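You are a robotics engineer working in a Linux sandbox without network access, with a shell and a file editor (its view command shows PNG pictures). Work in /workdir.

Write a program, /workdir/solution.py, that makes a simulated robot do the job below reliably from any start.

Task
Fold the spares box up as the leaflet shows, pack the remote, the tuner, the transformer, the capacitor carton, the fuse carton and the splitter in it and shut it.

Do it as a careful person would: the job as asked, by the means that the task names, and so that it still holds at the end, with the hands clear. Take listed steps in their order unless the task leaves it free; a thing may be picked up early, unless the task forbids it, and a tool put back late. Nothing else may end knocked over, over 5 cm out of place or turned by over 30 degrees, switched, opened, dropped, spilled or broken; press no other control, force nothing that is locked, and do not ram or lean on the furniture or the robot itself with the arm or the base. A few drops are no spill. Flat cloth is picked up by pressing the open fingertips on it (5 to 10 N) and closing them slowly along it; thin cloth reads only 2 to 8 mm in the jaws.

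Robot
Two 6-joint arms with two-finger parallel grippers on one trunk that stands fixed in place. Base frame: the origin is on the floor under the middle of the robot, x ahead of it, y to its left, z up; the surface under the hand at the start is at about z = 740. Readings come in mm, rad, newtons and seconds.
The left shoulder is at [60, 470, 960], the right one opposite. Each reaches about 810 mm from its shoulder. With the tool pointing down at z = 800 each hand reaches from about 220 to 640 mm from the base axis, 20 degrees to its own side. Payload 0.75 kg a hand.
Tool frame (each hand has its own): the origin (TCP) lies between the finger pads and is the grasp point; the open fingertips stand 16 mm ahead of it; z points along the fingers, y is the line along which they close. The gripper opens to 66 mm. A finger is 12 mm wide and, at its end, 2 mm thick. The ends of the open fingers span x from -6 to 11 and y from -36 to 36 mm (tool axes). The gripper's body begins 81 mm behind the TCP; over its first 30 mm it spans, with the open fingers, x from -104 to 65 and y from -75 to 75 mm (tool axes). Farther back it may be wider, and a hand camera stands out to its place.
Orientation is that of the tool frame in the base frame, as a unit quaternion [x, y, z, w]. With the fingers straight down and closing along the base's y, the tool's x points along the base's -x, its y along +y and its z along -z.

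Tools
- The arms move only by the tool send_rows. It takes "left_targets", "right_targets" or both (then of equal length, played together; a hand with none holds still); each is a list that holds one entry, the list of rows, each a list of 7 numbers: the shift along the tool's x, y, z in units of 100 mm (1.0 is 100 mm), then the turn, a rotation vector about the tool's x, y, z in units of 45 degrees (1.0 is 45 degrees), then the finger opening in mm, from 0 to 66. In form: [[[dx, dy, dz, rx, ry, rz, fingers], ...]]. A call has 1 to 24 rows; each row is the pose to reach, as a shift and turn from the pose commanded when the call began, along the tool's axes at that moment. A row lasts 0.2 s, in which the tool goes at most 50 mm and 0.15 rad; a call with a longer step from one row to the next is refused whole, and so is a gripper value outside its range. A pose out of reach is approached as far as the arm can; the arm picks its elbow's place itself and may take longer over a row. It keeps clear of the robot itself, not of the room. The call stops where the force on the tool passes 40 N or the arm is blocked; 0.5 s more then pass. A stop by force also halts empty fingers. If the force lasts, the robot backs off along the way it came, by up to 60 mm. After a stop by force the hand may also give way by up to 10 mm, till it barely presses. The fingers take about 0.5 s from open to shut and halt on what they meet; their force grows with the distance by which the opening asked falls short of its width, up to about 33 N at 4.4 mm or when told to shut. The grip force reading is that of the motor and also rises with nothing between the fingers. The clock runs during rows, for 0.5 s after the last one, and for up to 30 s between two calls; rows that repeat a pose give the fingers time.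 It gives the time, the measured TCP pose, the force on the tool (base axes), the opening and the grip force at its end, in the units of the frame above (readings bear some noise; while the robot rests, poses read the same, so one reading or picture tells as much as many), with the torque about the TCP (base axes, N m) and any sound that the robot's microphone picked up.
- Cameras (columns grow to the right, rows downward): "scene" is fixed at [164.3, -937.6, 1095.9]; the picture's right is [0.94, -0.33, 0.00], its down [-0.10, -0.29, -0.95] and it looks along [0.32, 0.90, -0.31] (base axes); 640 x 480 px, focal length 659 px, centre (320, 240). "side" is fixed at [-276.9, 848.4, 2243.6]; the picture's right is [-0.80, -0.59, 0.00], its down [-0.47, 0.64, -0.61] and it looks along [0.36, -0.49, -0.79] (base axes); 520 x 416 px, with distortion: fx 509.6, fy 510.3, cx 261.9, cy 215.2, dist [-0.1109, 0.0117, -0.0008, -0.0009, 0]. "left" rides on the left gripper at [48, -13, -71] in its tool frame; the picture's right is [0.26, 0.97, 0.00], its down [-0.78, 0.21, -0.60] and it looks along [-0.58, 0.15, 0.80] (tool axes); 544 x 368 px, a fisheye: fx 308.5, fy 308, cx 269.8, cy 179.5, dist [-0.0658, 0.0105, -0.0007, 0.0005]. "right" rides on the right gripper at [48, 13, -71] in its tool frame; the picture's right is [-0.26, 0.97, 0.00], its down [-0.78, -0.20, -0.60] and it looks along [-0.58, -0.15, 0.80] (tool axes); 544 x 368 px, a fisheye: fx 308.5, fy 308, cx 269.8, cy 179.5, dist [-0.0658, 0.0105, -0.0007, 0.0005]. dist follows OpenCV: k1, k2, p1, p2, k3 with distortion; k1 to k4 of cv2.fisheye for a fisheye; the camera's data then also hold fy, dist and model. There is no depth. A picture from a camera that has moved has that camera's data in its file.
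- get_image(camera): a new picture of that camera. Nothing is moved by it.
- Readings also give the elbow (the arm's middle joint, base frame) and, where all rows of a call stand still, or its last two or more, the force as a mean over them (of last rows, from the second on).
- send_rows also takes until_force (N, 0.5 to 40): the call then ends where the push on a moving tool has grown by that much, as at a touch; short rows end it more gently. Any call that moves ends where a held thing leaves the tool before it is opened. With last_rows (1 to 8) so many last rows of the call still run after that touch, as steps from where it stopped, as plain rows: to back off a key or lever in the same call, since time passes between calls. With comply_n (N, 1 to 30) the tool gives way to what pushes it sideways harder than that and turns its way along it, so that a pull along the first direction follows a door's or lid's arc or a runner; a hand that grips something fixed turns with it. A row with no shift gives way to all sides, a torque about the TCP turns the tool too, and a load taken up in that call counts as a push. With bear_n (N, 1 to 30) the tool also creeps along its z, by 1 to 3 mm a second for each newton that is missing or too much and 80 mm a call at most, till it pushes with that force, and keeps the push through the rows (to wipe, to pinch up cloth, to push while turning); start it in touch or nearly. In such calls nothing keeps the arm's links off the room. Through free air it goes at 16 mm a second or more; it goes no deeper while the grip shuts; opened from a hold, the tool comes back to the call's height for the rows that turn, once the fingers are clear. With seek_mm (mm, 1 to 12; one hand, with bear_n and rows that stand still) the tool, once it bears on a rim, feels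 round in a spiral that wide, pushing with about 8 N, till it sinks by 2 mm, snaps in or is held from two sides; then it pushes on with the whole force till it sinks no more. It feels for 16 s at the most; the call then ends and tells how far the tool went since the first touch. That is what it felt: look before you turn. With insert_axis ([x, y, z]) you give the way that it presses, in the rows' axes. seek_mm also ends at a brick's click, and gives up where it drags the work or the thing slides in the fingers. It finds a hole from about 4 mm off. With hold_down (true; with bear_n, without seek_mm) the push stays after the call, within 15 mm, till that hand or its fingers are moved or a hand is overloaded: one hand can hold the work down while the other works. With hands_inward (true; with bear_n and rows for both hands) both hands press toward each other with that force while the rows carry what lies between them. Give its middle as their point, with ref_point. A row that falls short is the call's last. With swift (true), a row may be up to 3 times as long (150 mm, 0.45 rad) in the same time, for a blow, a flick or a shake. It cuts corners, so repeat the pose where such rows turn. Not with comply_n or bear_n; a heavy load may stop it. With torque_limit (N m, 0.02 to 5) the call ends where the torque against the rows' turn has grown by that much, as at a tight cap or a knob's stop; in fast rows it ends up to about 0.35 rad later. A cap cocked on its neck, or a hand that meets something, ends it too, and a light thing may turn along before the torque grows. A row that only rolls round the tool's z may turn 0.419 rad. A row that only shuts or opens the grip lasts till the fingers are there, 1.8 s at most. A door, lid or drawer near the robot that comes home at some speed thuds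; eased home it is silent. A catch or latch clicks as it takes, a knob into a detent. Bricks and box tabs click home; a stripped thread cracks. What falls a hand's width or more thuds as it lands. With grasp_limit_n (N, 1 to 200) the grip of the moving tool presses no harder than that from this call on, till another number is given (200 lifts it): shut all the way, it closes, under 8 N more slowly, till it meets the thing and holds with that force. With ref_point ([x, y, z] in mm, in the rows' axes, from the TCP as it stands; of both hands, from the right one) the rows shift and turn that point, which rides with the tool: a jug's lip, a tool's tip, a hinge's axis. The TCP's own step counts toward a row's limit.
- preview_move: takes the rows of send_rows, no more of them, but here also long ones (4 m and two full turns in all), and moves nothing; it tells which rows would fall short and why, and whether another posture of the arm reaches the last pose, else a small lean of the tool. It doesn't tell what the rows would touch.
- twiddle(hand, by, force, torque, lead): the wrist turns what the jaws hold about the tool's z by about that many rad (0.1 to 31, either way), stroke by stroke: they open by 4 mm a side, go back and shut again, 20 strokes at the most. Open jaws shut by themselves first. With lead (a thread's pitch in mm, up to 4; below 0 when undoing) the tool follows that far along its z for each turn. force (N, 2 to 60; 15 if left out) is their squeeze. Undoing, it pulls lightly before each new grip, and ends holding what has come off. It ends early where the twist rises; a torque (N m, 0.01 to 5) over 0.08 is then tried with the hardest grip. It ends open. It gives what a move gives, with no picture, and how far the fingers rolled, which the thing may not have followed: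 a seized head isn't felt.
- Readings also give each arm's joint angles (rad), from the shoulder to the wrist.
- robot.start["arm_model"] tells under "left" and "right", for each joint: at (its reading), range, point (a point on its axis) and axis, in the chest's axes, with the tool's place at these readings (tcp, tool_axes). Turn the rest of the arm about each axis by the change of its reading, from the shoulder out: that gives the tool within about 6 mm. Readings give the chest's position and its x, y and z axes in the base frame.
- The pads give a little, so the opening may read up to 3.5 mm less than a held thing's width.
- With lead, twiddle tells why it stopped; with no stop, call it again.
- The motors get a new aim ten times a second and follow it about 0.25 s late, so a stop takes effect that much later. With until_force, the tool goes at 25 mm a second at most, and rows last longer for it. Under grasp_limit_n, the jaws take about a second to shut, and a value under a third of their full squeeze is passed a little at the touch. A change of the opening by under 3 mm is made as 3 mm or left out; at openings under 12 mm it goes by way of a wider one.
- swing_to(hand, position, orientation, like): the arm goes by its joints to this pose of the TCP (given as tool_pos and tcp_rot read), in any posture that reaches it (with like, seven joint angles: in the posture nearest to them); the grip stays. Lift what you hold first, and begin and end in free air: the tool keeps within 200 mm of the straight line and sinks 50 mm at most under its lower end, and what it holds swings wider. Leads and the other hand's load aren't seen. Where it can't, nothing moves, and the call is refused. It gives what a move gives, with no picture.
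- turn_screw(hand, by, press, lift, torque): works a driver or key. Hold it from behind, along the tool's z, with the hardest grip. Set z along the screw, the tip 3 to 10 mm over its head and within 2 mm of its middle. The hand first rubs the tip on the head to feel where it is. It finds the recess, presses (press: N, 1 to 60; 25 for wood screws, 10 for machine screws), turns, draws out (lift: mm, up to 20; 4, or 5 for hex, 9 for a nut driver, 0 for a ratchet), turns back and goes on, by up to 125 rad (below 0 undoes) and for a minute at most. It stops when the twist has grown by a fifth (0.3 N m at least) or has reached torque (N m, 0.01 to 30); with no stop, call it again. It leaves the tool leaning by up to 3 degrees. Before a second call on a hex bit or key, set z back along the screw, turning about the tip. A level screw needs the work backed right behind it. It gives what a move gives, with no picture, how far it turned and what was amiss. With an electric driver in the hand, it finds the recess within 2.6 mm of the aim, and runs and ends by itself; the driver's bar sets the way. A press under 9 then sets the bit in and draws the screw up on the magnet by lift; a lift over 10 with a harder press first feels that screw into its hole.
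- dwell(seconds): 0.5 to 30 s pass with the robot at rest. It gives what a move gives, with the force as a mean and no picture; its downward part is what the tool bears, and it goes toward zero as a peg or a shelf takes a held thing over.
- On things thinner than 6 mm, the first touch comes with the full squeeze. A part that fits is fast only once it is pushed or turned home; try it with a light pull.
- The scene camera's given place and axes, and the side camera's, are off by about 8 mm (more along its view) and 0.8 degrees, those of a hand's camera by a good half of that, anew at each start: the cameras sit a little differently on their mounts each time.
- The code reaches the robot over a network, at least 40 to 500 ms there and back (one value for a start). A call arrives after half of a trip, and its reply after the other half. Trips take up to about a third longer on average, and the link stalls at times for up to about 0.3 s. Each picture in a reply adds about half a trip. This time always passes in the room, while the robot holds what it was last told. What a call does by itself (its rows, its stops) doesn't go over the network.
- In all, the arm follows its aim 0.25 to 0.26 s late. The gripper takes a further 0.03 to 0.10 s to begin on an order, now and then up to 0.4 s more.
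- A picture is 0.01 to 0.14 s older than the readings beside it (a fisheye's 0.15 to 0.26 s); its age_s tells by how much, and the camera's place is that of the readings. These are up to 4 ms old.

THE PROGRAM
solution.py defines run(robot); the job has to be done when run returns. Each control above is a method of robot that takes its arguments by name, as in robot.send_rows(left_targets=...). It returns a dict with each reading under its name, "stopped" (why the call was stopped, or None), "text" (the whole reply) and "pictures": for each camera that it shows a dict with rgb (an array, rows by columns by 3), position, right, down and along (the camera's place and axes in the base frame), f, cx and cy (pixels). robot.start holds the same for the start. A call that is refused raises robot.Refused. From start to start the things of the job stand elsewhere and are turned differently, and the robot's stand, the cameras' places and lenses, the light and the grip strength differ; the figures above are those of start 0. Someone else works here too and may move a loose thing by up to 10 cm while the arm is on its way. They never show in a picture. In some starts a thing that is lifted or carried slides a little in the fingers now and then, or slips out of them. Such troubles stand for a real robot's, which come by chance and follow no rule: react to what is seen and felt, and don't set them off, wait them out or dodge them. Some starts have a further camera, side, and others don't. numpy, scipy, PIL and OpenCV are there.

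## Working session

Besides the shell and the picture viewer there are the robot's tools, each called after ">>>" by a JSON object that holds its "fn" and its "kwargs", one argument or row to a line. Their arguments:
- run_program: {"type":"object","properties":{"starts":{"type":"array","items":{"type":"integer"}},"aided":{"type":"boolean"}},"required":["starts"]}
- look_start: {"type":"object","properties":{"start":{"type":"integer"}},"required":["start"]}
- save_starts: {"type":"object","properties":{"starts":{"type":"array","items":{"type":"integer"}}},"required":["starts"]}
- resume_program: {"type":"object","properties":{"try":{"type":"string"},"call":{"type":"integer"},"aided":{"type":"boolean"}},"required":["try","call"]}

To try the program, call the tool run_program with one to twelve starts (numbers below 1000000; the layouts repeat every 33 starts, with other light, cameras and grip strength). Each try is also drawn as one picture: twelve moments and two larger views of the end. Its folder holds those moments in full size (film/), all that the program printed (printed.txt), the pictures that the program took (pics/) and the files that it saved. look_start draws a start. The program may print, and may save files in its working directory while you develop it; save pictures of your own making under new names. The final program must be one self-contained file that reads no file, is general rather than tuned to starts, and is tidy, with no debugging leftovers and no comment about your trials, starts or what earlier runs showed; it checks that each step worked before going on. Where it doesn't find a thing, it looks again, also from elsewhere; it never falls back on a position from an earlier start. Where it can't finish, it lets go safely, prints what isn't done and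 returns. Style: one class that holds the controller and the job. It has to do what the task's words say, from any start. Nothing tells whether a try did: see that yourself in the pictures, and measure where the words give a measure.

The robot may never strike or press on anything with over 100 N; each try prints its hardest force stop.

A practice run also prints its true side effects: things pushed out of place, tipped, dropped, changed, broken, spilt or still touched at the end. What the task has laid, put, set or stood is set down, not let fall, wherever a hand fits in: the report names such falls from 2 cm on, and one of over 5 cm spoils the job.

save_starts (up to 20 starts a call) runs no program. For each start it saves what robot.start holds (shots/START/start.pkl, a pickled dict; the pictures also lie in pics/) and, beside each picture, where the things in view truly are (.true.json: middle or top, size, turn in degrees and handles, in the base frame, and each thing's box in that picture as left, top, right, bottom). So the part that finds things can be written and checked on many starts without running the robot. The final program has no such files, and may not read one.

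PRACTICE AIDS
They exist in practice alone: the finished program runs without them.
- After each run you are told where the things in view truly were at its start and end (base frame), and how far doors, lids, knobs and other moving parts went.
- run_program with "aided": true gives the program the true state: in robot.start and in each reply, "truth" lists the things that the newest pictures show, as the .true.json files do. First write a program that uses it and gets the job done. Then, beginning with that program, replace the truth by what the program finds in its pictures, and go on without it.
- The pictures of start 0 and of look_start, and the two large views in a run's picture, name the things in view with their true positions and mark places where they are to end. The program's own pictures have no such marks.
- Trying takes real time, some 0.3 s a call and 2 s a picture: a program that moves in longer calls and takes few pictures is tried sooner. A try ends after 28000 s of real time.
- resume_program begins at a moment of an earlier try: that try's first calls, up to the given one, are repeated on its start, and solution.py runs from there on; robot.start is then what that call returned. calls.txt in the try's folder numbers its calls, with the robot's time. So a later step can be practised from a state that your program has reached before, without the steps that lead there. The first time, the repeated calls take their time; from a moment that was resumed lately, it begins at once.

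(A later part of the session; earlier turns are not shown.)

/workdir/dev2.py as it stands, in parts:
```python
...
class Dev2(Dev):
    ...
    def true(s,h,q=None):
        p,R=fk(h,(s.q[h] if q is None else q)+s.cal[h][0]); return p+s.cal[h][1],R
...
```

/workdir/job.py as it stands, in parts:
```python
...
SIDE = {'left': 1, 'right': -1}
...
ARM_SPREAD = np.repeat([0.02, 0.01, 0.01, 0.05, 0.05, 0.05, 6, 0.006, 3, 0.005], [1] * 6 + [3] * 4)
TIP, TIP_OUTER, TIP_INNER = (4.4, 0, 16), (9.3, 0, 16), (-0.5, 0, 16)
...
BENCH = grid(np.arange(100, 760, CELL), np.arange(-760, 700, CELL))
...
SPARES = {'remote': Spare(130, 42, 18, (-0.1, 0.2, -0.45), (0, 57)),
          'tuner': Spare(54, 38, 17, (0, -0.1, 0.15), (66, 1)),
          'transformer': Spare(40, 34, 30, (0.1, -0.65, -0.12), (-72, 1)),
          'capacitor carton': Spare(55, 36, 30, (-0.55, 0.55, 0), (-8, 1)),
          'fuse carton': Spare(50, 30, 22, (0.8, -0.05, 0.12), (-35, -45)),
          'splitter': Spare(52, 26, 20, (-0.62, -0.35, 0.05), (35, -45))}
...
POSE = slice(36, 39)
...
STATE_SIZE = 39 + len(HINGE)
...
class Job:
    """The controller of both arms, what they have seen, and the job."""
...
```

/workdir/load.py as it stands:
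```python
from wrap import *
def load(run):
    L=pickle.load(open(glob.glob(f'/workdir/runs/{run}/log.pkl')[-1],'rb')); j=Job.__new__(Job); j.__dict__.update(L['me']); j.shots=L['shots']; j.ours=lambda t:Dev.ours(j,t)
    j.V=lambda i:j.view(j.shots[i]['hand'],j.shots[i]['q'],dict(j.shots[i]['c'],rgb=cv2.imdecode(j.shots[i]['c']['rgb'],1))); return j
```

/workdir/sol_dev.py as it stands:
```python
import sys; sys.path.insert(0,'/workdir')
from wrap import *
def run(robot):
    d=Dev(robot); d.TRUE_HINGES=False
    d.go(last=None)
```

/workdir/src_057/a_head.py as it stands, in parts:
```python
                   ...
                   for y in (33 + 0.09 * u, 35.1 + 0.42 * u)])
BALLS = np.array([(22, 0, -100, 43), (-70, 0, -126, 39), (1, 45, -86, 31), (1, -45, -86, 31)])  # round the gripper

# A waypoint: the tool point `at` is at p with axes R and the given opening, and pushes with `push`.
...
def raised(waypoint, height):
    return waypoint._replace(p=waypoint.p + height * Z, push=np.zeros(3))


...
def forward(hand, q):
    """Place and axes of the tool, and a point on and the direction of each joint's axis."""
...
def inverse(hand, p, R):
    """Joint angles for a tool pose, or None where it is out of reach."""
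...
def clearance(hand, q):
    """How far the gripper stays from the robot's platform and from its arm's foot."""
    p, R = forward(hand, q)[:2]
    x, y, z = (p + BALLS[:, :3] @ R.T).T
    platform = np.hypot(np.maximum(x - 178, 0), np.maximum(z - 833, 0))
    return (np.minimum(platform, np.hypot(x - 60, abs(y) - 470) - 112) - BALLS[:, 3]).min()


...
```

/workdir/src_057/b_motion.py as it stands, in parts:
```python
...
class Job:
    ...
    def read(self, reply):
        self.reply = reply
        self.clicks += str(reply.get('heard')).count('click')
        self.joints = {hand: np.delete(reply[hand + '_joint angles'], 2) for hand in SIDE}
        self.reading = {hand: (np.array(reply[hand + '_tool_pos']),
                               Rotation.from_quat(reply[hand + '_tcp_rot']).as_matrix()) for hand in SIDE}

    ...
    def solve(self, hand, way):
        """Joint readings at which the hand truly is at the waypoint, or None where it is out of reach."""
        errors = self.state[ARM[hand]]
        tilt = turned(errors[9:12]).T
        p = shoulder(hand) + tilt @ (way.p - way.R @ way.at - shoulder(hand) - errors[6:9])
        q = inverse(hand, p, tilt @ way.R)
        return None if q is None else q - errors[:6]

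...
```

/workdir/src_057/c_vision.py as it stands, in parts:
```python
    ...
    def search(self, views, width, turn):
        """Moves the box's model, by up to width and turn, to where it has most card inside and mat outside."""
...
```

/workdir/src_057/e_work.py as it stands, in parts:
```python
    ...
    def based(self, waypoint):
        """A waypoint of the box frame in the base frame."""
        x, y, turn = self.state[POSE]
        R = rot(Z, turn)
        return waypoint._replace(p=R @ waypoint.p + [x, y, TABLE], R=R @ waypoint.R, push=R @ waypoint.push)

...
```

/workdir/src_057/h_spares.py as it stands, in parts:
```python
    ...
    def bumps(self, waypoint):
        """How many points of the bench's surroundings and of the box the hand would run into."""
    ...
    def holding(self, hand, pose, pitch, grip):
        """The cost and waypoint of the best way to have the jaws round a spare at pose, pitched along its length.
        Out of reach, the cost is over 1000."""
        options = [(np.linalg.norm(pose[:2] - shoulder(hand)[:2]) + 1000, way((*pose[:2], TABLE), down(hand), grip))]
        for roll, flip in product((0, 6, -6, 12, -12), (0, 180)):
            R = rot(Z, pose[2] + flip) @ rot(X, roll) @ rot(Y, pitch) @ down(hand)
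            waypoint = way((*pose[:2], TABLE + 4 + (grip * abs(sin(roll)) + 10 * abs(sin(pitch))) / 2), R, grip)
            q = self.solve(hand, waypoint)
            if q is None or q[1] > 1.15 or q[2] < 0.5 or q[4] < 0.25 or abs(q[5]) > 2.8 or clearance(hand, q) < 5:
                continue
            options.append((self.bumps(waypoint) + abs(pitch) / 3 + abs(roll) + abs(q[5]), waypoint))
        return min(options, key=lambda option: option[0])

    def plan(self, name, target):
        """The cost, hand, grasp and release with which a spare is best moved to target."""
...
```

>>> {"fn": "run_program", "kwargs": {
  "starts": [18,19],
  "aided": true
}}

```text
start 18: the program ran to its end; ended at 150 s after 588 calls; force stops 0; side effects: none; picture: runs/058_start18/film.png
truly, at the start (base frame, mm): spares box middle [353.0, -72.0, 741.0], turned -10.0 degrees; remote middle [396.0, 430.0, 749.0], turned -149.0 degrees; spares box inside top [353.0, -70.0, 743.0], turned -10.0 degrees; tuner middle [224.0, -361.0, 748.0], turned -150.0 degrees; transformer middle [523.0, 287.0, 756.0], turned -169.0 degrees; capacitor carton middle [407.0, -355.0, 755.0], turned 159.0 degrees; fuse carton middle [499.0, -334.0, 751.0], turned 97.0 degrees; splitter middle [372.0, -445.0, 750.0], turned 151.0 degrees; spares box right front ear middle [471.0, -212.0, 741.0], turned to -0.0 degrees (shut 90.0, open 0.0); spares box inner wall middle [324.0, -240.0, 741.0], turned to 0.0 degrees (shut 90.0, open 0.0); spares box wall top middle [328.0, -213.0, 741.0], turned to -0.0 degrees (shut 90.0, open 0.0); spares box front wall middle [333.0, -186.0, 741.0], turned to -0.0 degrees (shut 90.0, open 0.0); spares box right side middle [491.0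, -96.0, 741.0], turned to 0.0 degrees (shut 90.0, open 0.0); spares box left back ear middle [234.0, 65.0, 741.0], turned to 0.0 degrees (shut 90.0, open 0.0); reflector screen middle [370.0, -563.0, 785.0], turned -90.0 degrees; spares box back wall middle [373.0, 42.0, 741.0], turned to -0.0 degrees (shut 90.0, open 0.0)
truly, at the end (base frame, mm): spares box middle [353.0, -72.0, 741.0], turned -10.0 degrees; remote middle [396.0, 430.0, 749.0], turned -149.0 degrees; spares box inside top [353.0, -70.0, 743.0], turned -10.0 degrees; tuner middle [224.0, -361.0, 748.0], turned -150.0 degrees; transformer middle [523.0, 287.0, 756.0], turned -169.0 degrees; capacitor carton middle [407.0, -355.0, 755.0], turned 159.0 degrees; fuse carton middle [499.0, -334.0, 751.0], turned 97.0 degrees; splitter middle [372.0, -445.0, 750.0], turned 151.0 degrees; reflector screen middle [370.0, -563.0, 785.0], turned -90.0 degrees; valve carton middle [218.0, 563.0, 775.0], turned -80.0 degrees; spares box inner wall middle [324.0, -240.0, 741.0], turned to 0.0 degrees (shut 90.0, open 0.0); spares box lid flap middle [410.0, 255.0, 741.0], turned to 0.0 degrees (shut 90.0, open 0.0); spares box wall top middle [328.0, -213.0, 741.0], turned to -0.0 degrees (shut 90.0, open 0.0); heat paste bottle middle [260.0, 622.0, 784.0], turned -100.0 degrees; spares box front wall middle [333.0, -186.0, 741.0], turned to -0.0 degrees (shut 90.0, open 0.0); spares box right front ear middle [471.0, -212.0, 741.0], turned to -0.0 degrees (shut 90.0, open 0.0)
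truly, parts that move: spares box right front ear turns from 90 (shut) to 0 (open) degrees: -0 at the start, -0 to -0 on the way, -0 at the end; spares box inner wall turns from 90 (shut) to 0 (open) degrees: 0 at the start, 0 to 0 on the way, 0 at the end; spares box wall top turns from 90 (shut) to 0 (open) degrees: -0 at the start, -0 to -0 on the way, -0 at the end; spares box front wall turns from 90 (shut) to 0 (open) degrees: -0 at the start, -0 to -0 on the way, -0 at the end; spares box right side turns from 90 (shut) to 0 (open) degrees: 0 at the start, 0 to 0 on the way, 0 at the end; spares box left back ear turns from 90 (shut) to 0 (open) degrees: 0 at the start, 0 to 0 on the way, 0 at the end; spares box back wall turns from 90 (shut) to 0 (open) degrees: -0 at the start, -0 to -0 on the way, -0 at the end; spares box lid flap turns from 90 (shut) to 0 (open) degrees: 0 at the start, 0 to 0 on the way, 0 at the end

start 19: the program ran to its end; ended at 345 s after 574 calls; force stops 0; side effects: none; picture: runs/058_start19/film.png
truly, at the start (base frame, mm): spares box middle [416.0, -154.0, 741.0], turned 10.0 degrees; remote middle [349.0, 280.0, 749.0], turned 96.0 degrees; spares box inside top [416.0, -153.0, 743.0], turned 10.0 degrees; tuner middle [415.0, -413.0, 748.0], turned 3.0 degrees; transformer middle [586.0, 205.0, 756.0], turned 12.0 degrees; capacitor carton middle [303.0, -404.0, 755.0], turned 79.0 degrees; fuse carton middle [624.0, -367.0, 751.0], turned -78.0 degrees; splitter middle [480.0, -572.0, 750.0], turned 38.0 degrees; spares box left front ear middle [299.0, -295.0, 741.0], turned to -0.0 degrees (shut 90.0, open 0.0); spares box inner wall middle [447.0, -322.0, 741.0], turned to -0.0 degrees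 (shut 90.0, open 0.0); spares box left lid wing middle [246.0, 48.0, 741.0], turned to 0.0 degrees (shut 90.0, open 0.0); spares box wall top middle [442.0, -295.0, 741.0], turned to -0.0 degrees (shut 90.0, open 0.0); spares box left back ear middle [257.0, -67.0, 741.0], turned to 0.0 degrees (shut 90.0, open 0.0); spares box front wall middle [437.0, -268.0, 741.0], turned to -0.0 degrees (shut 90.0, open 0.0); spares box lid middle [375.0, 68.0, 741.0], turned to 0.0 degrees (shut 90.0, open 0.0); spares box back wall middle [395.0, -41.0, 741.0], turned to -0.0 degrees (shut 90.0, open 0.0)
truly, at the end (base frame, mm): spares box middle [416.0, -154.0, 741.0], turned 10.0 degrees; remote middle [349.0, 280.0, 749.0], turned 96.0 degrees; spares box inside top [416.0, -153.0, 743.0], turned 10.0 degrees; tuner middle [415.0, -413.0, 748.0], turned 3.0 degrees; transformer middle [586.0, 205.0, 756.0], turned 12.0 degrees; capacitor carton middle [303.0, -404.0, 755.0], turned 79.0 degrees; fuse carton middle [624.0, -367.0, 751.0], turned -78.0 degrees; splitter middle [480.0, -572.0, 750.0], turned 38.0 degrees; valve carton middle [318.0, 463.0, 775.0], turned -80.0 degrees; heat paste bottle middle [360.0, 522.0, 784.0], turned -100.0 degrees; spares box left front ear middle [299.0, -295.0, 741.0], turned to -0.0 degrees (shut 90.0, open 0.0); fuse tin middle [318.0, 581.0, 769.0], turned -80.0 degrees; spares box inner wall middle [447.0, -322.0, 741.0], turned to -0.0 degrees (shut 90.0, open 0.0); spares box wall top middle [442.0, -295.0, 741.0], turned to -0.0 degrees (shut 90.0, open 0.0); spares box front wall middle [437.0, -268.0, 741.0], turned to -0.0 degrees (shut 90.0, open 0.0); solder tube middle [360.0, 640.0, 779.0], turned -90.0 degrees
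truly, parts that move: spares box left front ear turns from 90 (shut) to 0 (open) degrees: -0 at the start, -0 to -0 on the way, -0 at the end; spares box inner wall turns from 90 (shut) to 0 (open) degrees: -0 at the start, -0 to -0 on the way, -0 at the end; spares box left lid wing turns from 90 (shut) to 0 (open) degrees: 0 at the start, 0 to 0 on the way, 0 at the end; spares box wall top turns from 90 (shut) to 0 (open) degrees: -0 at the start, -0 to -0 on the way, -0 at the end; spares box left back ear turns from 90 (shut) to 0 (open) degrees: 0 at the start, 0 to 0 on the way, 0 at the end; spares box front wall turns from 90 (shut) to 0 (open) degrees: -0 at the start, -0 to -0 on the way, -0 at the end; spares box lid turns from 90 (shut) to 0 (open) degrees: 0 at the start, 0 to 0 on the way, 0 at the end; spares box back wall turns from 90 (shut) to 0 (open) degrees: -0 at the start, -0 to -0 on the way, -0 at the end
```

```bash
cd /workdir && cp sol_dev.py solution.py; grep -c skip runs/058_start*/log.txt; grep skip runs/058_start18/log.txt | cut -c1-150 | head -4; cat > t_prev5.py <<'E'
from wrap import *
from scipy.optimize import least_squares
D=[d for s in (18,19) for d in pickle.load(open(f'runs/058_start{s}/prev.pkl','rb'))]
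H=np.array([SIDE[d[0]] for d in D]); P=np.array([d[1] for d in D]); R=np.array([d[2] for d in D])
c=np.array([clearance(d[0],inverse(*d[:3])) for d in D])
for name,m in (('all',c==c),('side',abs(P[:,1])>260),('middle',abs(P[:,1])<260),('left',H>0),('right',H<0)): print(name,m.sum(),np.percentile(c[m],[0,2,10,50,90,98,100]).round(1))
def model(v,k):
    S=v[:4*k].reshape(k,4); r0,top,px,pz=v[4*k:]
    w=P[:,None]+np.einsum('nij,nkj->nki',R,S[None,:,:3]*np.stack([H*0+1,H,H*0+1],1)[:,None])
    plat=np.hypot(np.maximum(w[...,0]-178,0),np.maximum(w[...,2]-pz,0))
    foot=np.hypot(np.maximum(np.hypot(w[...,0]-60,abs(w[...,1])-470)-r0,0),np.maximum(w[...,2]-top,0))
    return (np.minimum(plat,foot)-S[:,3]),plat<foot
rng=np.random.default_rng(0)
base=np.array([(22,0,-100,43),(-70,0,-126,39),(1,45,-86,31),(1,-45,-86,31),(0,30,-10,15),(0,-30,-10,15),(48,-13,-75,20),(-70,20,-126,30),(-70,-20,-126,30),(0,0,-150,40)],float)
for k in (4,6,8,10):
    best=None
    for t in range(12):
        v=np.r_[(base[:k]+rng.normal(size=(k,4))*[8,8,8,3]*(t>0)).ravel(),112,950,178,833]
        r=least_squares(lambda v:np.r_[model(v,k)[0].min(1),(v[-1]-833)*2],v,loss='soft_l1',f_scale=1.5,max_nfev=60)
        if best is None or r.cost<best.cost: best=r
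    M,pl=model(best.x,k); m=M.min(1)
    print(k,np.percentile(m,[0,2,10,50,90,98,100]).round(1),best.x[:4*k].reshape(k,4).round().astype(int).tolist(),best.x[4*k:].round(),np.bincount(M.argmin(1),minlength=k),'foot',(~pl[np.arange(len(m)),M.argmin(1)]).sum())
E
python t_prev5.py
```

```text
runs/058_start18/log.txt:43
runs/058_start19/log.txt:21
skip None every row is in reach
skip None every row is in reach
skip None every row is in reach
skip None every row is in reach
all 520 [-76.2 -32.8 -11.1   1.4  31.1  55.5  73.5]
side 340 [-76.2 -38.5 -17.    0.4  17.8  38.5  60.1]
middle 180 [-5.7 -2.8 -1.4  3.6 43.4 67.6 73.5]
left 245 [-76.2 -31.3 -12.3   0.3  22.   46.   71.1]
right 275 [-68.2 -32.7  -5.9   2.2  38.2  58.2  73.5]
4 [-18.9 -11.   -6.2   0.    5.4  11.2  28.5] [[0, -26, -92, 48], [-172, 8, -66, 0], [-1, 25, -62, 43], [0, -23, -21, 27]] [110. 890. 178. 839.] [233  24 143 120] foot 68
6 [-11.6  -8.2  -4.4   0.    4.   15.2  41.8] [[41, -17, -90, 16], [-82, -1, -121, 29], [-5, 159, 69, 0], [0, -33, -91, 41], [54, 86, -18, 0], [-2, -26, -18, 25]] [ 92. 692. 159. 843.] [ 27  10  52 191 106 134] foot 2
8 [-15.1  -3.3  -0.   -0.   -0.    1.9  18.1] [[-12, -55, -92, 18], [-88, 1, -116, 28], [-9, 59, -79, 14], [10, -113, 14, 0], [-6, 27, -37, 29], [1, -38, 21, 0], [198, 36, 117, 0], [-63, -52, -192, -33]] [106. 898. 194. 833.] [  5  21  29 280  27  25 133   0] foot 107
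10 [-8.7 -0.9 -0.  -0.   0.   1.4  9.4] [[52, -8, -81, 9], [-89, 3, -119, 28], [-2, 29, -85, 35], [-5, -58, -97, 17], [40, 129, 81, 0], [-8, -37, -21, 11], [20, -161, 105, 0], [-33, 47, -40, 0], [-90, 38, -121, -6], [30, -25, -158, 18]] [102. 915. 194. 833.] [ 13  19   7   4 136   0 335   5   0   1] foot 167
```

```bash
cd /workdir && cat > t_prev6.py <<'E'
from wrap import *
D=[(*d,s) for s in (18,19) for d in pickle.load(open(f'runs/058_start{s}/prev.pkl','rb'))]
P=np.array([d[1] for d in D]); R=np.array([d[2] for d in D]); S=np.array([d[4] for d in D]); Q=np.array([inverse(*d[:3]) for d in D])
c=np.array([clearance(d[0],q) for d,q in zip(D,Q)]); T=P+R@np.array(TIP)
for s in (18,19): print(s,np.percentile(c[S==s],[0,2,10,25,50,75,90,98,100]).round(1))
for lo,hi in ((744,746),(746,790),(790,830),(830,880)):
    m=(T[:,2]>lo)&(T[:,2]<hi); print(lo,hi,m.sum(),np.percentile(c[m],[0,2,10,25,50,75,90,98,100]).round(1))
np.set_printoptions(precision=1)
o=np.argsort(c)
for i in list(o[:8])+list(o[-10:]): print(D[i][0],S[i],T[i].round(),'%.0f'%c[i],Q[i],'z',R[i][:,2],D[i][3][36:120].split('short by')[-1][:28])
m=(T[:,2]<746)
for i in o[m[o]][-8:]: print(D[i][0],S[i],T[i].round(),'%.0f'%c[i],Q[i],'z',R[i][:,2],D[i][3][36:120].split('short by')[-1][:28])
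E
python t_prev6.py
```

```text
18 [-76.2 -27.4 -10.6  -2.6   0.7   7.7  31.1  57.1  73.5]
19 [-68.2 -37.4 -11.1  -1.5   2.1   7.5  31.   53.   71.1]
744 746 261 [-16.9  -6.   -3.5  -1.4   0.7   2.9   6.4  10.5  19.8]
746 790 95 [-13.   -6.7  -2.8   0.2   3.7  10.   18.3  32.   38.4]
790 830 125 [-32.3 -24.2 -16.3  -5.9  23.5  37.3  48.6  67.6  73.5]
830 880 39 [-76.2 -70.1 -41.6 -33.7 -19.2  -6.7  41.2  62.6  70.4]
left 18 [217. 449. 866.] -76 [ 0.1 -0.7  2.8 -0.   0.9  2.7] z [ 0.2 -0.  -1. ]  4.0 mm and 0.0 rad; n
right 19 [ 189. -370.  858.] -68 [ 0.3 -0.5  2.7  0.3  0.9  2.5] z [-0.   0.2 -1. ]  4.0 mm and 0.0 rad; no clea
right 18 [ 211. -435.  869.] -43 [-0.3 -0.6  2.8  0.4  1.   1.5] z [ 0.1  0.3 -0.9]  4.0 mm a
left 19 [235. 407. 869.] -43 [-0.2 -0.5  2.8  0.6  0.9  1.7] z [ 0.2 -0.4 -0.9]  5.0 mm an
right 19 [ 205. -483.  869.] -41 [ 0.5 -0.4  2.7 -0.5  1.1  2.2] z [ 0.  -0.5 -0.9]  5.0 mm and 0.0 rad; 
left 19 [228. 489. 854.] -40 [-0.4 -0.7  2.9  0.3  0.6 -1.1] z [ 0.4 -0.1 -0.9]  4.0 mm and 0.0 rad; no c
right 19 [ 256. -426.  852.] -40 [-0.1 -0.5  2.8  0.4  0.6  2.1] z [ 0.3  0.2 -0.9]  3.0 mm and 0.0
left 19 [213. 447. 845.] -38 [ 0.7 -0.6  2.9 -0.5  0.8  1.4] z [ 0.3  0.2 -0.9]  4.0 mm and 0.0 rad; no clea
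right 19 [214. -58. 810.] 57 [ 1.1  0.5  1.7  0.3  0.9 -0.6] z [-0.2  0.1 -1. ]  3.0 mm and 0.0 rad; no cl
right 18 [214.  73. 818.] 58 [ 1.2  0.7  1.2  0.2  1.  -0. ] z [-0.1  0.2 -1. ]  3.0 mm and 0.0 rad; no cl
right 18 [ 213. -169.  824.] 58 [ 0.9  0.1  2.3  0.5  0.6 -1.3] z [-0.1  0.3 -0.9]  4.0 mm and 0.0 rad; no clea
right 18 [ 208. -287.  831.] 60 [ 0.9  0.3  2.1 -0.   1.3 -0.4] z [-0.3 -0.5 -0.8]  4.0 mm and 0.0
right 18 [207. -84. 822.] 61 [ 1.1  0.3  2.   0.4  0.7 -0.2] z [-0.2  0.3 -0.9]  4.0 mm and 0.0 ra
left 19 [210. 120. 823.] 68 [ 1.1  0.3  1.9  0.2  0.9 -0.2] z [-0.2 -0.1 -1. ]  3.0 mm and 0
right 18 [ 210. -155.  823.] 68 [ 0.9  0.2  2.2  0.7  0.8 -1.2] z [-0.3  0.3 -0.9]  5.0 mm and 
right 19 [211.  24. 845.] 70 [ 1.3  0.5  1.5 -0.1  0.8 -0.6] z [ 0.1  0.2 -1. ]  4.0 mm a
left 19 [210.  61. 826.] 71 [ 1.1  0.4  1.8  0.5  0.9 -0.8] z [-0.3 -0.2 -0.9]  3.0 mm and 0
right 18 [210. -44. 829.] 73 [ 1.1  0.5  1.7  0.3  0.9 -0.3] z [-0.2  0.2 -1. ]  5.0 mm and 
right 18 [ 195. -441.  745.] 10 [ 0.3  0.3  2.5 -0.1  0.8 -0.2] z [-0.4 -0.2 -0.9]  4.0 mm and 0.0 ra
left 18 [213. 178. 745.] 10 [ 0.9  0.5  2.1  0.5  0.8 -0.6] z [-0.3 -0.1 -0.9]  4.0 mm and 0.0 rad; no clea
right 19 [ 205. -322.  745.] 10 [ 0.4  0.3  2.5  0.6  0.7 -2.6] z [-0.4  0.2 -0.9]  3.0 mm and 0.0 rad; 
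left 18 [217. 180. 745.] 11 [ 0.8  0.4  2.3  1.   0.6 -1.1] z [-0.3 -0.4 -0.9]  4.0 mm and 0.0 rad; n
left 18 [216. -76. 745.] 11 [ 1.1  0.8  1.4  0.7  0.7 -0.1] z [-0.2 -0.4 -0.9]  3.0 mm and 0.0 rad; no c
left 19 [214. -35. 745.] 13 [ 1.1  0.8  1.6  0.8  0.7 -0.4] z [-0.3 -0.4 -0.8]  3.0 mm and 0.0 rad; no cle
right 19 [ 198. -300.  745.] 13 [0.5 0.4 2.4 0.6 0.8 0.7] z [-0.5  0.2 -0.8]  4.0 mm and 
right 19 [ 187. -397.  745.] 20 [0.1 0.4 2.5 0.3 0.9 0.3] z [-0.6  0.2 -0.8]  3.0 mm a
```

```bash
cd /workdir && cat > t_prev5.py <<'E'
from wrap import *
from scipy.optimize import least_squares
D=[d for s in (18,19) for d in pickle.load(open(f'runs/058_start{s}/prev.pkl','rb'))]
H=np.array([SIDE[d[0]] for d in D]); P=np.array([d[1] for d in D]); R=np.array([d[2] for d in D]); T=P+R@np.array(TIP)
def sd(a,b): return np.hypot(np.maximum(a,0),np.maximum(b,0))+np.minimum(np.maximum(a,b),0)
def model(v,k):
    S=v[:4*k].reshape(k,4); S=np.r_[S,S*[1,-1,1,1]]; r0,top,px,pz=v[4*k:]
    w=P[:,None]+np.einsum('nij,kj->nki',R,S[:,:3])
    plat=sd(w[...,0]-px,w[...,2]-pz); foot=sd(np.hypot(w[...,0]-60,abs(w[...,1])-470)-r0,w[...,2]-top)
    return (np.minimum(plat,foot)-S[:,3]),plat<foot
rng=np.random.default_rng(0)
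base=np.array([(40,8,-85,25),(-85,3,-120,28),(-2,58,-92,20),(4,36,10,10),(4,40,-20,20),(4,40,-55,30),(-55,15,-125,35),(0,15,-120,40)],float)
for k in (5,6,7,8):
    best=None
    for t in range(8):
        v0=np.r_[base[:k].ravel(),100,900,178,833]; sp=np.r_[np.tile([15,15,15,8],k),40,60,1,2]
        v=v0+rng.normal(size=len(v0))*sp*.5*(t>0)
        r=least_squares(lambda v:np.r_[model(v,k)[0].min(1),(v-v0)/sp*2],v,loss='soft_l1',f_scale=2,max_nfev=60)
        if best is None or r.cost<best.cost: best=r
    M,pl=model(best.x,k); m=M.min(1)
    print(k,np.percentile(m,[0,2,10,50,90,98,100]).round(1),'low',np.percentile(m[T[:,2]<790],[0,2,10,90,98,100]).round(1),best.x[:4*k].reshape(k,4).round().astype(int).tolist(),best.x[4*k:].round(),np.bincount(M.argmin(1)%k,minlength=k),'foot',(~pl[np.arange(len(m)),M.argmin(1)]).sum())
E
python t_prev5.py
```

```text
5 [-11.2  -7.4  -4.2   0.2   3.4   6.   22.2] low [-8.3 -7.5 -4.2  3.   5.2  8.9] [[48, 23, -77, 9], [-85, 0, -115, 31], [-1, 42, -88, 36], [3, 34, 11, 7], [1, 32, -41, 32]] [103. 896. 175. 834.] [ 54  22 198  55 191] foot 66
6 [-9.9 -5.7 -3.5  0.1  2.8  5.3 23.7] low [-9.9 -5.7 -3.4  2.3  4.5  9. ] [[51, -18, -79, 8], [-85, 0, -118, 30], [-2, 46, -89, 32], [3, 35, 11, 6], [-2, 30, -37, 30], [19, 49, -51, 13]] [105. 893. 176. 835.] [ 38  21 178  55 123 105] foot 69
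7 [-10.2  -5.7  -3.5   0.1   2.9   5.5  24.3] low [-10.2  -5.6  -3.4   2.3   4.3   9.1] [[49, 17, -80, 9], [-85, 0, -118, 29], [-2, 46, -89, 32], [3, 37, 13, 3], [-2, 30, -35, 29], [18, 48, -51, 13], [-52, 12, -130, 33]] [106. 894. 177. 835.] [ 38  21 180  51 126 103   1] foot 69
8 [-11.   -5.6  -3.5   0.1   2.7   5.4  19.3] low [-11.   -5.5  -3.1   2.4   4.8   9.4] [[52, 19, -78, 7], [-90, 0, -107, 24], [-2, 48, -88, 31], [3, 36, 12, 5], [-1, 30, -37, 30], [21, 51, -52, 11], [-81, 2, -123, 31], [2, 15, -120, 40]] [104. 895. 175. 835.] [ 38  16 173  51 131 102   9   0] foot 69
```

```bash
cd /workdir && cat > t_cl.py <<'E'
from load import *
np.set_printoptions(precision=1,suppress=True)
def parts(hand,q,grip):
    p, R = forward(hand, q)[:2]
    S=np.array([(48,23,-77,9),(-85,0,-115,31),(-1,42,-88,36),(3,grip/2+1,11,7),(1,grip/2-1,-41,32)]); S=np.r_[S,S*[1,-1,1,1]]
    x, y, z = (p + S[:, :3] @ R.T).T
    sd=lambda a,b:np.hypot(np.maximum(a,0),np.maximum(b,0))
    return (np.minimum(sd(x-175,z-834),sd(np.hypot(x-60,abs(y)-470)-103,z-896))-S[:,3]).reshape(2,-1).min(0)
for s in (8,28,6,15):
    j=load(f'057_start{s}')
    L=[l for l in open(f'runs/057_start{s}/log.txt') if 'LOOK' in l]
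    for k in [i for i,l in enumerate(L) if 'crease the near' in l and '*ns' in l]:
        pose=np.array(eval(re.search(r'\([-\d,]+\)',L[k-1])[0]),float)
        j.state[POSE]=pose
        w=j.based(pin('left', -129, -20, 20, 20, -12)); q=j.solve('left',w); qc=inverse('left',*led('left',q,0,w.push))
        print(s,pose,'cl',parts('left',q,0),parts('left',qc,0))
j=load('057_start31'); j.state[HINGE['lid']]=0
for pose in ((220,-354,-45),(222,-351,-42),(219,-354,-45)):
    j.spares['splitter']=np.array(pose,float)
    c,h,g,r=j.plan('splitter',np.array([407,-83,0.]))
    print(pose,round(c),*[parts(h,inverse(h,*led(h,j.solve(h,raised(g,z)),0)),48) for z in (0,35,55)])
E
python t_cl.py
```

```text
8 [377. -64.   2.] cl [47.1 74.5  5.8 59.9 42.3] [44.9 63.2  2.  56.5 39.4]
8 [357. -55.  -6.] cl [ 35.4  51.8 -10.9  37.6  22.2] [ 33.4  39.5 -15.4  34.7  19.6]
8 [378. -54.  -1.] cl [51.1 72.6  7.5 59.9 43.2] [48.8 61.5  3.6 56.5 40.2]
28 [376. -62.   5.] cl [46.  89.2 12.5 63.4 46.2] [43.7 77.7  6.5 59.9 43.1]
6 [380. -55.   2.] cl [58.7 87.9 19.3 67.9 52.7] [56.6 77.5 14.8 64.8 49.9]
15 [382. -63.  -1.] cl [61.1 84.4 20.  66.4 52.4] [59.3 74.8 16.  63.7 49.9]
(220, -354, -45) 17 [69.3 15.5  5.7 24.1  5.7] [83.  50.4 35.  24.4  8.7] [95.5 70.3 43.4 24.5 19.5]
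(222, -351, -42) 16 [75.3 29.6  8.7 25.8 10.5] [83.8 64.2 34.3 26.2 12. ] [93.9 84.1 38.6 26.3 20.8]
(219, -354, -45) 22 [76.6 32.  14.6 23.  11.2] [86.2 66.  40.6 23.2 13.9] [96.8 85.6 45.4 23.3 23.8]
```

```bash
cd /workdir && python - <<'E'
import re
p='src/a_head.py'; s=open(p).read()
s=s.replace('''BALLS = np.array([(22, 0, -100, 43), (-70, 0, -126, 39), (1, 45, -86, 31), (1, -45, -86, 31)])  # round the gripper
''','''# Balls that together enclose the gripper: centre in the tool frame and radius.
BALLS = np.array([(x, s * y, z, radius) for s in (1, -1) for x, y, z, radius in (
    (3, 34, 11, 7), (1, 32, -41, 32), (-1, 42, -88, 36), (48, 23, -77, 9), (-85, 0, -115, 31))])
''')
s=s.replace('''    platform = np.hypot(np.maximum(x - 178, 0), np.maximum(z - 833, 0))
    return (np.minimum(platform, np.hypot(x - 60, abs(y) - 470) - 112) - BALLS[:, 3]).min()
''','''    platform, foot = (x - 175, z - 834), (np.hypot(x - 60, abs(y) - 470) - 103, z - 896)
    return (np.linalg.norm(np.maximum([platform, foot], 0), axis=1) - BALLS[:, 3]).min()
''')
open(p,'w').write(s)
p='src/h_spares.py'; s=open(p).read()
s=s.replace('''            if q is None or q[1] > 1.15 or q[2] < 0.5 or q[4] < 0.25 or abs(q[5]) > 2.8 or clearance(hand, q) < 5:
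                continue
''','''            if (q is None or q[1] > 1.15 or q[2] < 0.5 or q[4] < 0.25 or abs(q[5]) > 2.8
                    or clearance(hand, q) < self.margin):
                continue
''')
open(p,'w').write(s)
E
./build; sed -n 1,40p t_prev2.py
```

```text
from wrap import *
import json
D=[d for d in pickle.load(open('runs/053_start18/prev.pkl','rb')) if 'joint 6' not in d[3]['text']]
Yy=np.array(['body' in d[3]['text'] for d in D])
j=Job.__new__(Job); j.state=np.zeros(STATE_SIZE); j.state[POSE]=1000,0,0
x,y=BENCH[...,0],BENCH[...,1]
def obs(r,px=188,ph=93):
    h=np.maximum(ph*(x<px),230*(np.hypot(x-60,abs(y)-470)<r)); j.obstacles=(BENCH+h[...,None]*Z)[::2,::2][h[::2,::2]>0]
for r,px,ph in ((100,188,93),(110,188,93),(118,188,93),(125,188,93),(118,196,97),(125,196,100)):
    obs(r,px,ph); b=np.array([j.bumps(way(d[1],d[2],55)) for d in D]); print(r,px,ph,'missed',((b==0)&Yy).sum(),'false',((b>0)&~Yy).sum(),'of',(~Yy).sum())
obs(118)
L=[]
for n in range(33):
    T={}
    for f in glob.glob(f'shots/{n}/*.true.json')+glob.glob(f'shots/{n}/pics/*.true.json'):
        d=json.load(open(f))
        for t in (d if isinstance(d,list) else d.get('things',d)): T[t['name']]=t
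    L+=[(T[k]['centre'][0],T[k]['centre'][1],T[k]['yaw']+90*(k=='remote'),k,n) for k in SPARES if k in T]
for l in sorted(L)[:22]:
    h='left' if l[1]>0 else 'right'; o=[(*j.holding(h,np.array(l[:3]),p,SPARES[l[3]].width+22),p) for p in range(-40,41,10)]; c,w,p=min(o,key=lambda o:o[0]); print(*l,'cost %.0f pitch %d bumps %d'%(c,p,j.bumps(w)),j.solve(h,w))
```

```bash
cd /workdir && cat > t_grasp.py <<'E'
# feasibility of grasps near the platform under random arm errors
from wrap import *
import json
j=Job.__new__(Job); j.state=np.zeros(STATE_SIZE); j.state[POSE]=1000,0,0
x,y=BENCH[...,0],BENCH[...,1]; h=93*(x<188); j.obstacles=(BENCH+h[...,None]*Z)[::2,::2][h[::2,::2]>0]
L=[]
for n in range(33):
    T={}
    for f in glob.glob(f'shots/{n}/*.true.json')+glob.glob(f'shots/{n}/pics/*.true.json'):
        d=json.load(open(f))
        for t in (d if isinstance(d,list) else d.get('things',d)): T[t['name']]=t
    L+=[(T[k]['centre'][0],T[k]['centre'][1],T[k]['yaw']+90*(k=='remote'),k,n) for k in SPARES if k in T]
for j.margin in map(int,sys.argv[1:]):
  print('margin',j.margin); rng=np.random.default_rng(1)
  for l in sorted(L)[:10]:
    h='left' if l[1]>0 else 'right'; C=[]; sp=SPARES[l[3]]
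    for k in range(10):
        j.state[:36]=rng.normal(size=36)*np.r_[ARM_SPREAD,ARM_SPREAD]*.8*(k>0)
        C.append(min(j.holding(h,np.array(l[:3])+a*Z,p,min(w+22,66))[0]+a/3 for p in range(-40,41,10) for a,w in ((0,sp.width),(90,sp.length))[:1+(sp.length<=50)]))
    print(*l,np.round(C).astype(int))
E
python t_grasp.py 10 5
```

```text
margin 10
216.0 -357.0 -151.0 fuse carton 28 [10 10 10 10 10 10 10 10 10 10]
219.0 -353.0 -44.0 splitter 31 [  10   10   10 1197   10   10   10   10   10   10]
224.0 -467.0 24.0 capacitor carton 8 [8 8 8 8 8 8 8 8 8 8]
224.0 -361.0 -150.0 tuner 18 [9 9 9 9 9 9 9 9 9 9]
235.0 -402.0 79.0 fuse carton 15 [16 36 16 36 36 36 36 13 36 19]
245.0 -456.0 42.0 capacitor carton 17 [4 4 7 4 4 4 4 4 4 4]
246.0 -356.0 -79.0 fuse carton 6 [ 8  8 13  7  7 23 17  8  8  7]
246.0 -322.0 -110.0 tuner 13 [ 8  8 10  8  8 13  8 10  8  8]
247.0 340.0 91.0 transformer 23 [ 7  7  7 12 13 13  7 13  7 13]
250.0 -362.0 35.0 splitter 17 [2 3 2 2 2 2 3 2 2 3]
margin 5
216.0 -357.0 -151.0 fuse carton 28 [10 10 10 10 10 10 10 10 10 10]
219.0 -353.0 -44.0 splitter 31 [10 10 10 14 10 10 10 10 10 10]
224.0 -467.0 24.0 capacitor carton 8 [8 8 8 8 8 8 8 8 8 8]
224.0 -361.0 -150.0 tuner 18 [9 9 9 9 9 9 9 9 9 9]
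235.0 -402.0 79.0 fuse carton 15 [13 36 13 16 36 36 23 11 13 13]
245.0 -456.0 42.0 capacitor carton 17 [4 4 4 4 4 4 4 4 4 4]
246.0 -356.0 -79.0 fuse carton 6 [ 7  7  8  5  5 17 14  7  7  5]
246.0 -322.0 -110.0 tuner 13 [ 8  8  8  8  8 10  8  8  8  8]
247.0 340.0 91.0 transformer 23 [ 7  7  7  7 11  7  7  7  7  7]
250.0 -362.0 35.0 splitter 17 [2 3 2 2 2 2 3 2 2 3]
```

```bash
cd /workdir && python - <<'E'
p='src/h_spares.py'; s=open(p).read()
s=s.replace('''product((0, 6, -6, 12, -12), (0, 180))''','''product(range(-18, 19, 6), (0, 180))''')
s=s.replace('''            if (q is None or q[1] > 1.15 or q[2] < 0.5 or q[4] < 0.25 or abs(q[5]) > 2.8
                    or clearance(hand, q) < self.margin):
                continue
            options.append((self.bumps(waypoint) + abs(pitch) / 3 + abs(roll) + abs(q[5]), waypoint))
''','''            if q is not None and q[1] < 1.15 and q[2] > 0.5 and q[4] > 0.25 and abs(q[5]) < 2.8:
                cramped = self.bumps(waypoint) + 4 * max(self.margin - clearance(hand, q), 0)
                options.append((cramped + abs(pitch) / 3 + abs(roll) + abs(q[5]), waypoint))
''')
open(p,'w').write(s)
E
./build; sed -i 's/C.append(min(j.holding(h,np.array(l\[:3\])+a\*Z,p,min(w+22,66))\[0\]+a\/3 for p in range(-40,41,10) for a,w in ((0,sp.width),(90,sp.length))\[:1+(sp.length<=50)\]))/o=[(c+a\/3,w_,p,a) for p in range(-40,41,10) for a,w in ((0,sp.width),(90,sp.length))[:1+(sp.length<=50)] for c,w_ in [j.holding(h,np.array(l[:3])+a*Z,p,min(w+22,66))]]; c,w_,p,a=min(o,key=lambda o:o[0]); C.append("%d:p%d r%d c%d"%(c,p,np.degrees(np.arcsin(abs(w_.R[2,1])))+.5,clearance(h,j.solve(h,w_))))/; s/np.round(C).astype(int)/"|",*C[:7],sep=" "/; s/sorted(L)\[:10\]/sorted(L)[:7]/' t_grasp.py; python t_grasp.py 12 17
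```

```text
margin 12
216.0 -357.0 -151.0 fuse carton 28 | 10:p30 r0 c20 10:p30 r0 c16 10:p30 r0 c30 10:p30 r0 c13 10:p30 r0 c34 10:p30 r0 c27 10:p30 r0 c17
219.0 -353.0 -44.0 splitter 31 | 10:p30 r0 c12 10:p30 r0 c21 13:p40 r0 c15 22:p40 r0 c9 10:p-20 r0 c16 10:p30 r0 c17 10:p30 r0 c12
224.0 -467.0 24.0 capacitor carton 8 | 7:p20 r0 c24 7:p20 r0 c21 7:p20 r0 c26 7:p20 r0 c16 7:p20 r0 c32 7:p20 r0 c31 7:p20 r0 c22
224.0 -361.0 -150.0 tuner 18 | 8:p20 r0 c20 8:p20 r0 c18 8:p20 r0 c21 8:p20 r0 c15 8:p20 r0 c31 8:p20 r0 c25 8:p20 r0 c19
235.0 -402.0 79.0 fuse carton 15 | 19:p0 r18 c16 36:p20 r0 c29 18:p10 r12 c11 23:p0 r18 c10 35:p10 r0 c16 36:p20 r0 c28 31:p30 r18 c11
245.0 -456.0 42.0 capacitor carton 17 | 3:p10 r0 c24 3:p10 r0 c26 6:p20 r0 c12 3:p10 r0 c18 3:p10 r0 c16 3:p10 r0 c17 3:p10 r0 c29
246.0 -356.0 -79.0 fuse carton 6 | 10:p10 r6 c12 13:p0 r12 c18 13:p0 r12 c12 7:p0 r6 c22 7:p0 r6 c18 21:p0 r18 c11 16:p30 r6 c13
margin 17
216.0 -357.0 -151.0 fuse carton 28 | 10:p30 r0 c20 12:p30 r0 c16 10:p30 r0 c30 25:p30 r0 c13 10:p30 r0 c34 10:p30 r0 c27 10:p30 r0 c17
219.0 -353.0 -44.0 splitter 31 | 15:p40 r0 c16 10:p30 r0 c21 21:p40 r0 c15 42:p40 r0 c9 10:p30 r0 c28 10:p30 r0 c17 16:p30 r6 c17
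224.0 -467.0 24.0 capacitor carton 8 | 7:p20 r0 c24 7:p20 r0 c21 7:p20 r0 c26 9:p20 r0 c16 7:p20 r0 c32 7:p20 r0 c31 7:p20 r0 c22
224.0 -361.0 -150.0 tuner 18 | 8:p20 r0 c20 8:p20 r0 c18 8:p20 r0 c21 10:p30 r0 c21 8:p20 r0 c31 8:p20 r0 c25 8:p20 r0 c19
235.0 -402.0 79.0 fuse carton 15 | 22:p10 r18 c17 36:p20 r0 c29 19:p0 r18 c17 36:p20 r0 c34 35:p10 r0 c16 36:p20 r0 c28 36:p20 r0 c32
245.0 -456.0 42.0 capacitor carton 17 | 3:p10 r0 c24 3:p10 r0 c26 10:p30 r0 c19 3:p10 r0 c18 6:p20 r0 c23 3:p10 r0 c17 3:p10 r0 c29
246.0 -356.0 -79.0 fuse carton 6 | 13:p0 r12 c19 13:p0 r12 c18 17:p10 r12 c16 7:p0 r6 c22 7:p0 r6 c18 28:p30 r18 c17 22:p30 r12 c17
```

```bash
cd /workdir && cat > t_pl.py <<'E'
import sys,re,glob,collections
P=collections.defaultdict(list)
for d in sorted(glob.glob('runs/%s_start*'%sys.argv[1])):
    last=None; n=0
    for l in open(d+'/log.txt'):
        m=re.match(r'\d+ LOOK (.*?) (\d\.\d\d) \(([-\d,]+)\)',l)
        if not m: continue
        if '*' in l: P[m[1]].append('%d%s'%(last[0],"'"*n)); n=0
        elif not m[1].startswith(('pack','make')): n+=1
        last=eval(m[3])
for k,v in P.items(): print('%-26s'%k,*v)
E
python t_pl.py 057; grep -h "share" runs/057_start*/log.txt | cut -c1-62; for s in 18; do ./lg 057_start$s | grep -E "^(11[5-9]|12[0-9]|13[0-2]) " | cut -c1-170; done;  ./lg 057_start7 | grep -E "^(37[5-9]|38[0-3]) " | cut -c1-170
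```

```text
crease the near side       394'''' 396'''' 382'' 383'' 382' 376' 385' 390'''' 380' 383' 377' 357 378' 391'''
fold the near side         393 395 400' 395' 395' 394' 396' 395' 393' 399' 397' 400'
crease the far side        396 395 403 397 399 395 398 398 393 398 396 396' 398
fold the far side          391'' 392 390' 392' 389' 387' 387' 389' 390 387' 388' 388'
fold the far front ear     388 389 387 391 385 385 384 386 390 384 388 386
fold the far back ear      388 389 384 390 384 381 381 382 386 382 385 385
fold the near front ear    396' 399' 394' 396' 394' 395' 394' 395' 398' 398' 396' 396'
fold the near back ear     398' 397 398' 394 393 394 396' 392 397 395 395 395
square the sides           398 396 397 393 395 397' 395 397' 398 399 395 394 392 392
crease the front wall      400 395 399 394 394 398 396 401 395 396 394 393
roll the front wall        398 391 395 391 390 395 395 397 392 392 392 392
crease the back wall       395 400' 398' 398' 398' 399' 399' 400' 398' 399' 398' 400'
raise the lid              351' 349' 350' 350' 349' 348' 349' 351' 349' 350' 351' 348'
fold the far wing          347 350 349 349 348 349 347 349 348 347 349 347
pinch the far wing         344 346 346 347 346 346 344 347 346 343 346 345
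fold the near wing         379' 377' 381' 377' 377' 378' 378' 379' 378' 376' 380' 377'
pinch the near wing        375 374 379 374 373 375 375 375 376 373 373 377 375
fold the flap              370' 398' 371' 371' 369' 370' 372' 380' 370' 370' 372' 385'
shut the lid               374 395 371 371 368 371 371 382 369 368 372 388
59 share 0.90 (416,-33,8) mat 196.0 -432.0 540.0 far 384 rem(5
59 share 0.92 (461,-113,-4) mat 256.0 -536.0 432.0 far 384 rem
59 share 0.86 (325,-187,-18) mat 168.0 -540.0 432.0 far 384 re
59 share 0.84 (337,-132,10) mat 156.0 -532.0 440.0 far 384 rem
59 share 0.92 (354,-71,-10) mat 160.0 -484.0 488.0 far 384 rem
59 share 0.84 (334,-91,24) mat 160.0 -484.0 484.0 far 384 rem(
59 share 0.90 (358,-119,-17) mat 160.0 -532.0 436.0 far 384 re
59 share 0.70 (403,-35,10) mat 240.0 -480.0 492.0 far 384 rem(
59 share 0.75 (352,-81,8) mat 204.0 -484.0 488.0 far 384 rem(3
59 share 0.79 (361,-57,8) mat 200.0 -488.0 484.0 far 384 rem(5
59 share 0.78 (319,-152,16) mat 160.0 -536.0 440.0 far 384 rem
59 share 0.87 (489,-2,-5) mat 244.0 -444.0 532.0 far 384 rem(3
115 m l (3,298,2) e(0,-1,-1) g0 r (17,-175,2) e(-1,1,0) g0
116 m l (4,300,90) e(1,0,0) g0 r (18,-175,91) e(0,1,1) g0
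117 m l (-24,230,291) e(1,0,1) g66 r (-27,-195,288) e(-2,-5,-2) g66
120 LOOK fold the near side 0.93 (395,-56,0) err [0.2 0.5 0.4]
121 m l (-170,51,89) e(0,1,-1) g66 r (-1,-68,91) e(-1,-3,1) g0
122 m l (-169,48,18) e(1,-2,1) g66 r (-2,-67,16) e(-2,-2,0) g0
123 m l (-170,50,5) e(0,0,1) g66 r (-4,-69,2) e(-4,-4,0) g0 Fr(-10,-13,32)/(-14,-14,44)
124 !! stopped in row 3 (right hand): the force on the tool passed its limit at 40 N (the readings are from after the stop); the commanded pose is now the measured one st
125 m l (-159,53,9) e(-6,3,-5) g66 r (-4,-69,1) e(-4,-4,-1) g0 Fr(-1,-9,30)/(-7,-15,38)
125 . 38.0 6.5 8.4
126 m l (-158,53,9) e(-6,3,-5) g66 r (-4,-69,2) e(-4,-3,-1) g0 Fr(0,-10,32)/(-6,-16,36)
126 . 38.0 6.6 10.7
127 m l (-159,52,11) e(-6,2,-3) g66 r (-5,-70,2) e(-4,-3,-1) g0 Fr(3,-7,32)/(-4,-17,36)
127 . 38.0 5.9 12.0
128 m l (-158,52,11) e(-6,2,-3) g66 r (-4,-69,2) e(-4,-3,-1) g0 Fr(3,-9,32)/(-3,-17,36)
128 . 38.0 5.8 12.0
129 m l (-136,50,34) e(-5,0,3) g66 r (-4,-70,2) e(-4,-3,-1) g0 Fr(3,-8,33)/(-3,-17,36)
129 . 70 4.7 12.0
130 m l (-98,55,36) e(14,5,-2) g66 r (-4,-69,2) e(-4,-3,-1) g0 Fr(3,-8,33)/(-2,-16,36)
130 . 95 -13.2 7.2
131 m l (-92,55,33) e(7,5,-1) g66 r (-5,-69,2) e(-4,-3,-1) g0 Fr(0,-6,26)/(-8,-15,37)
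131 . 120 -6.9 4.2
132 m l (-91,54,25) e(0,4,-3) g66 r (-4,-70,1) e(-4,-3,-1) g0 Fr(-2,-4,27)/(-12,-15,37)
132 . 135 -2.9 2.0
375 LOOK raise the lid 0.84 (350,-101,0) err [0.5 0.2 0.1]
376 m l (-1,365,88) e(-1,0,-2) g0 r (-1,-11,89) e(-1,-1,-1) g0
377 m l (-1,365,40) e(-1,0,-3) g0 r (-1,-10,15) e(-1,0,0) g0
378 m l (3,365,31) e(3,0,1) g0 r (-4,-12,2) e(-4,-2,-1) g0 Fr(-5,-10,26)/(-10,-12,37)
379 !! stopped in row 4 (right hand): the force on the tool passed its limit at 40 N (the readings are from after the stop); the commanded pose is now the measured one st
380 m l (0,63,203) e(0,3,-3) g0 Fr(-6,-7,27)/(-14,-15,34)
382 m l (0,328,199) e(0,3,-5) g0 Fr(-4,-6,27)/(-11,-12,33)
383 m r (-1,-11,86) e(-1,-1,-4) g0
```

```bash
cd /workdir && ./lg 057_start11 | grep -E "crease the near" | cut -c1-100; ./lg 057_start11 | awk '/KEPT make room/{f=1} f{print} /KEPT crease the near/{exit}' | grep -E "LOOK|,(1|2|3|0)\) e" | tail -32 | cut -c1-150; ./lg 057_start9 | grep -E "crease the near" | cut -c1-100; ls runs/057_start11/film runs/057_start11/pics | head -40 | tr '\n' ' '
```

```text
137 LOOK crease the near side 0.84 (436,-87,-9) err [-0.4 0.1 0.1]
147 LOOK crease the near side 0.82 (423,-74,-8) err [0.1 -0.8 -0.2]
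158 LOOK crease the near side 0.80 (404,-63,-4) err [-0. -0.5 -0. ]
167 LOOK crease the near side 0.75 (396,-60,-3) err [-0. -0.1 0.2]
181 LOOK crease the near side 0.74 (395,-60,-2) err [-0.2 0. -0.1] *ns=11/12
182 KEPT crease the near side t=297
131 m l (-85,303,0) e(-5,5,-3) g0 r (-52,-179,1) e(-3,-4,-2) g0
132 m l (-86,303,1) e(-1,1,-2) g0 r (-52,-180,1) e(0,-2,-1) g0
137 LOOK crease the near side 0.84 (436,-87,-9) err [-0.4 0.1 0.1]
140 m l (-83,300,0) e(-3,2,-2) g0 r (-12,-176,1) e(-2,-1,-1) g0
141 m l (-82,304,0) e(1,4,-3) g0 r (-11,-181,1) e(0,-5,-2) g0
142 m l (-83,302,0) e(0,2,-3) g0 r (-15,-178,1) e(-3,-2,-2) g0
147 LOOK crease the near side 0.82 (423,-74,-8) err [0.1 -0.8 -0.2]
150 m l (-68,302,0) e(-2,4,-3) g0 r (2,-179,1) e(0,-4,-1) g0
151 m l (-67,303,0) e(1,1,-3) g0 r (6,-185,1) e(3,-7,-2) g0
152 m l (-68,303,0) e(0,1,-3) g0 r (5,-184,1) e(3,-6,-2) g0
153 m l (-69,304,0) e(-1,2,-3) g0 r (3,-181,1) e(1,-2,-1) g0
158 LOOK crease the near side 0.80 (404,-63,-4) err [-0. -0.5 -0. ]
161 m l (-29,299,0) e(-4,1,-2) g0 r (6,-177,1) e(-2,-2,-2) g0
162 m l (-30,301,0) e(-1,2,-2) g0 r (5,-179,1) e(0,-2,-1) g0
167 LOOK crease the near side 0.75 (396,-60,-3) err [-0. -0.1 0.2]
170 m l (-132,-15,0) e(-3,5,-2) g0 r (172,-20,-1) e(1,0,-1) g66 Fl(-3,11,24)/(-3,12,32)
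171 m r (165,-23,0) e(1,-3,0) g66 Fl(-3,10,24)/(-2,10,31)
172 m r (96,-26,185) e(2,-6,-4) g66 l (-134,-15,1) e(-5,5,-2) g0 Fl(-5,12,28)/(-3,11,32)
174 m r (163,-23,18) e(-1,-3,-2) g66 l (-133,-18,0) e(-4,2,-3) g0
181 LOOK crease the near side 0.74 (395,-60,-2) err [-0.2 0. -0.1] *ns=11/12
128 LOOK crease the near side 0.96 (439,-34,-1) err [0.2 0.8 -0.1]
137 LOOK crease the near side 0.76 (406,-50,-1) err [0.4 1.3 -0.8]
146 LOOK crease the near side 0.73 (391,-54,-1) err [0.1 0.7 -0.4]
160 LOOK crease the near side 0.73 (392,-54,0) err [0.4 1.6 -0.6] *ns=14/13
161 KEPT crease the near side t=258
runs/057_start11/film: 00_0s.png 01_71s.png 02_164s.png 03_370s.png 04_514s.png 05_660s.png 06_793s.png 07_943s.png 08_1184s.png 09_1201s.png 10_1212s.png 11_1233s.png  runs/057_start11/pics: 000_left.json 000_left.png 000_right.json 000_right.png 000_scene.json 000_scene.png 000_side.json 000_side.png 006_left.json 006_left.png 009_left.json 009_left.png 013_left.json 013_left.png 017_left.json 017_left.png 021_left.json 021_left.png 024_left.json 024_left.png 028_left.json 028_left.png 032_left.json 032_left.png 036_left.json 
```

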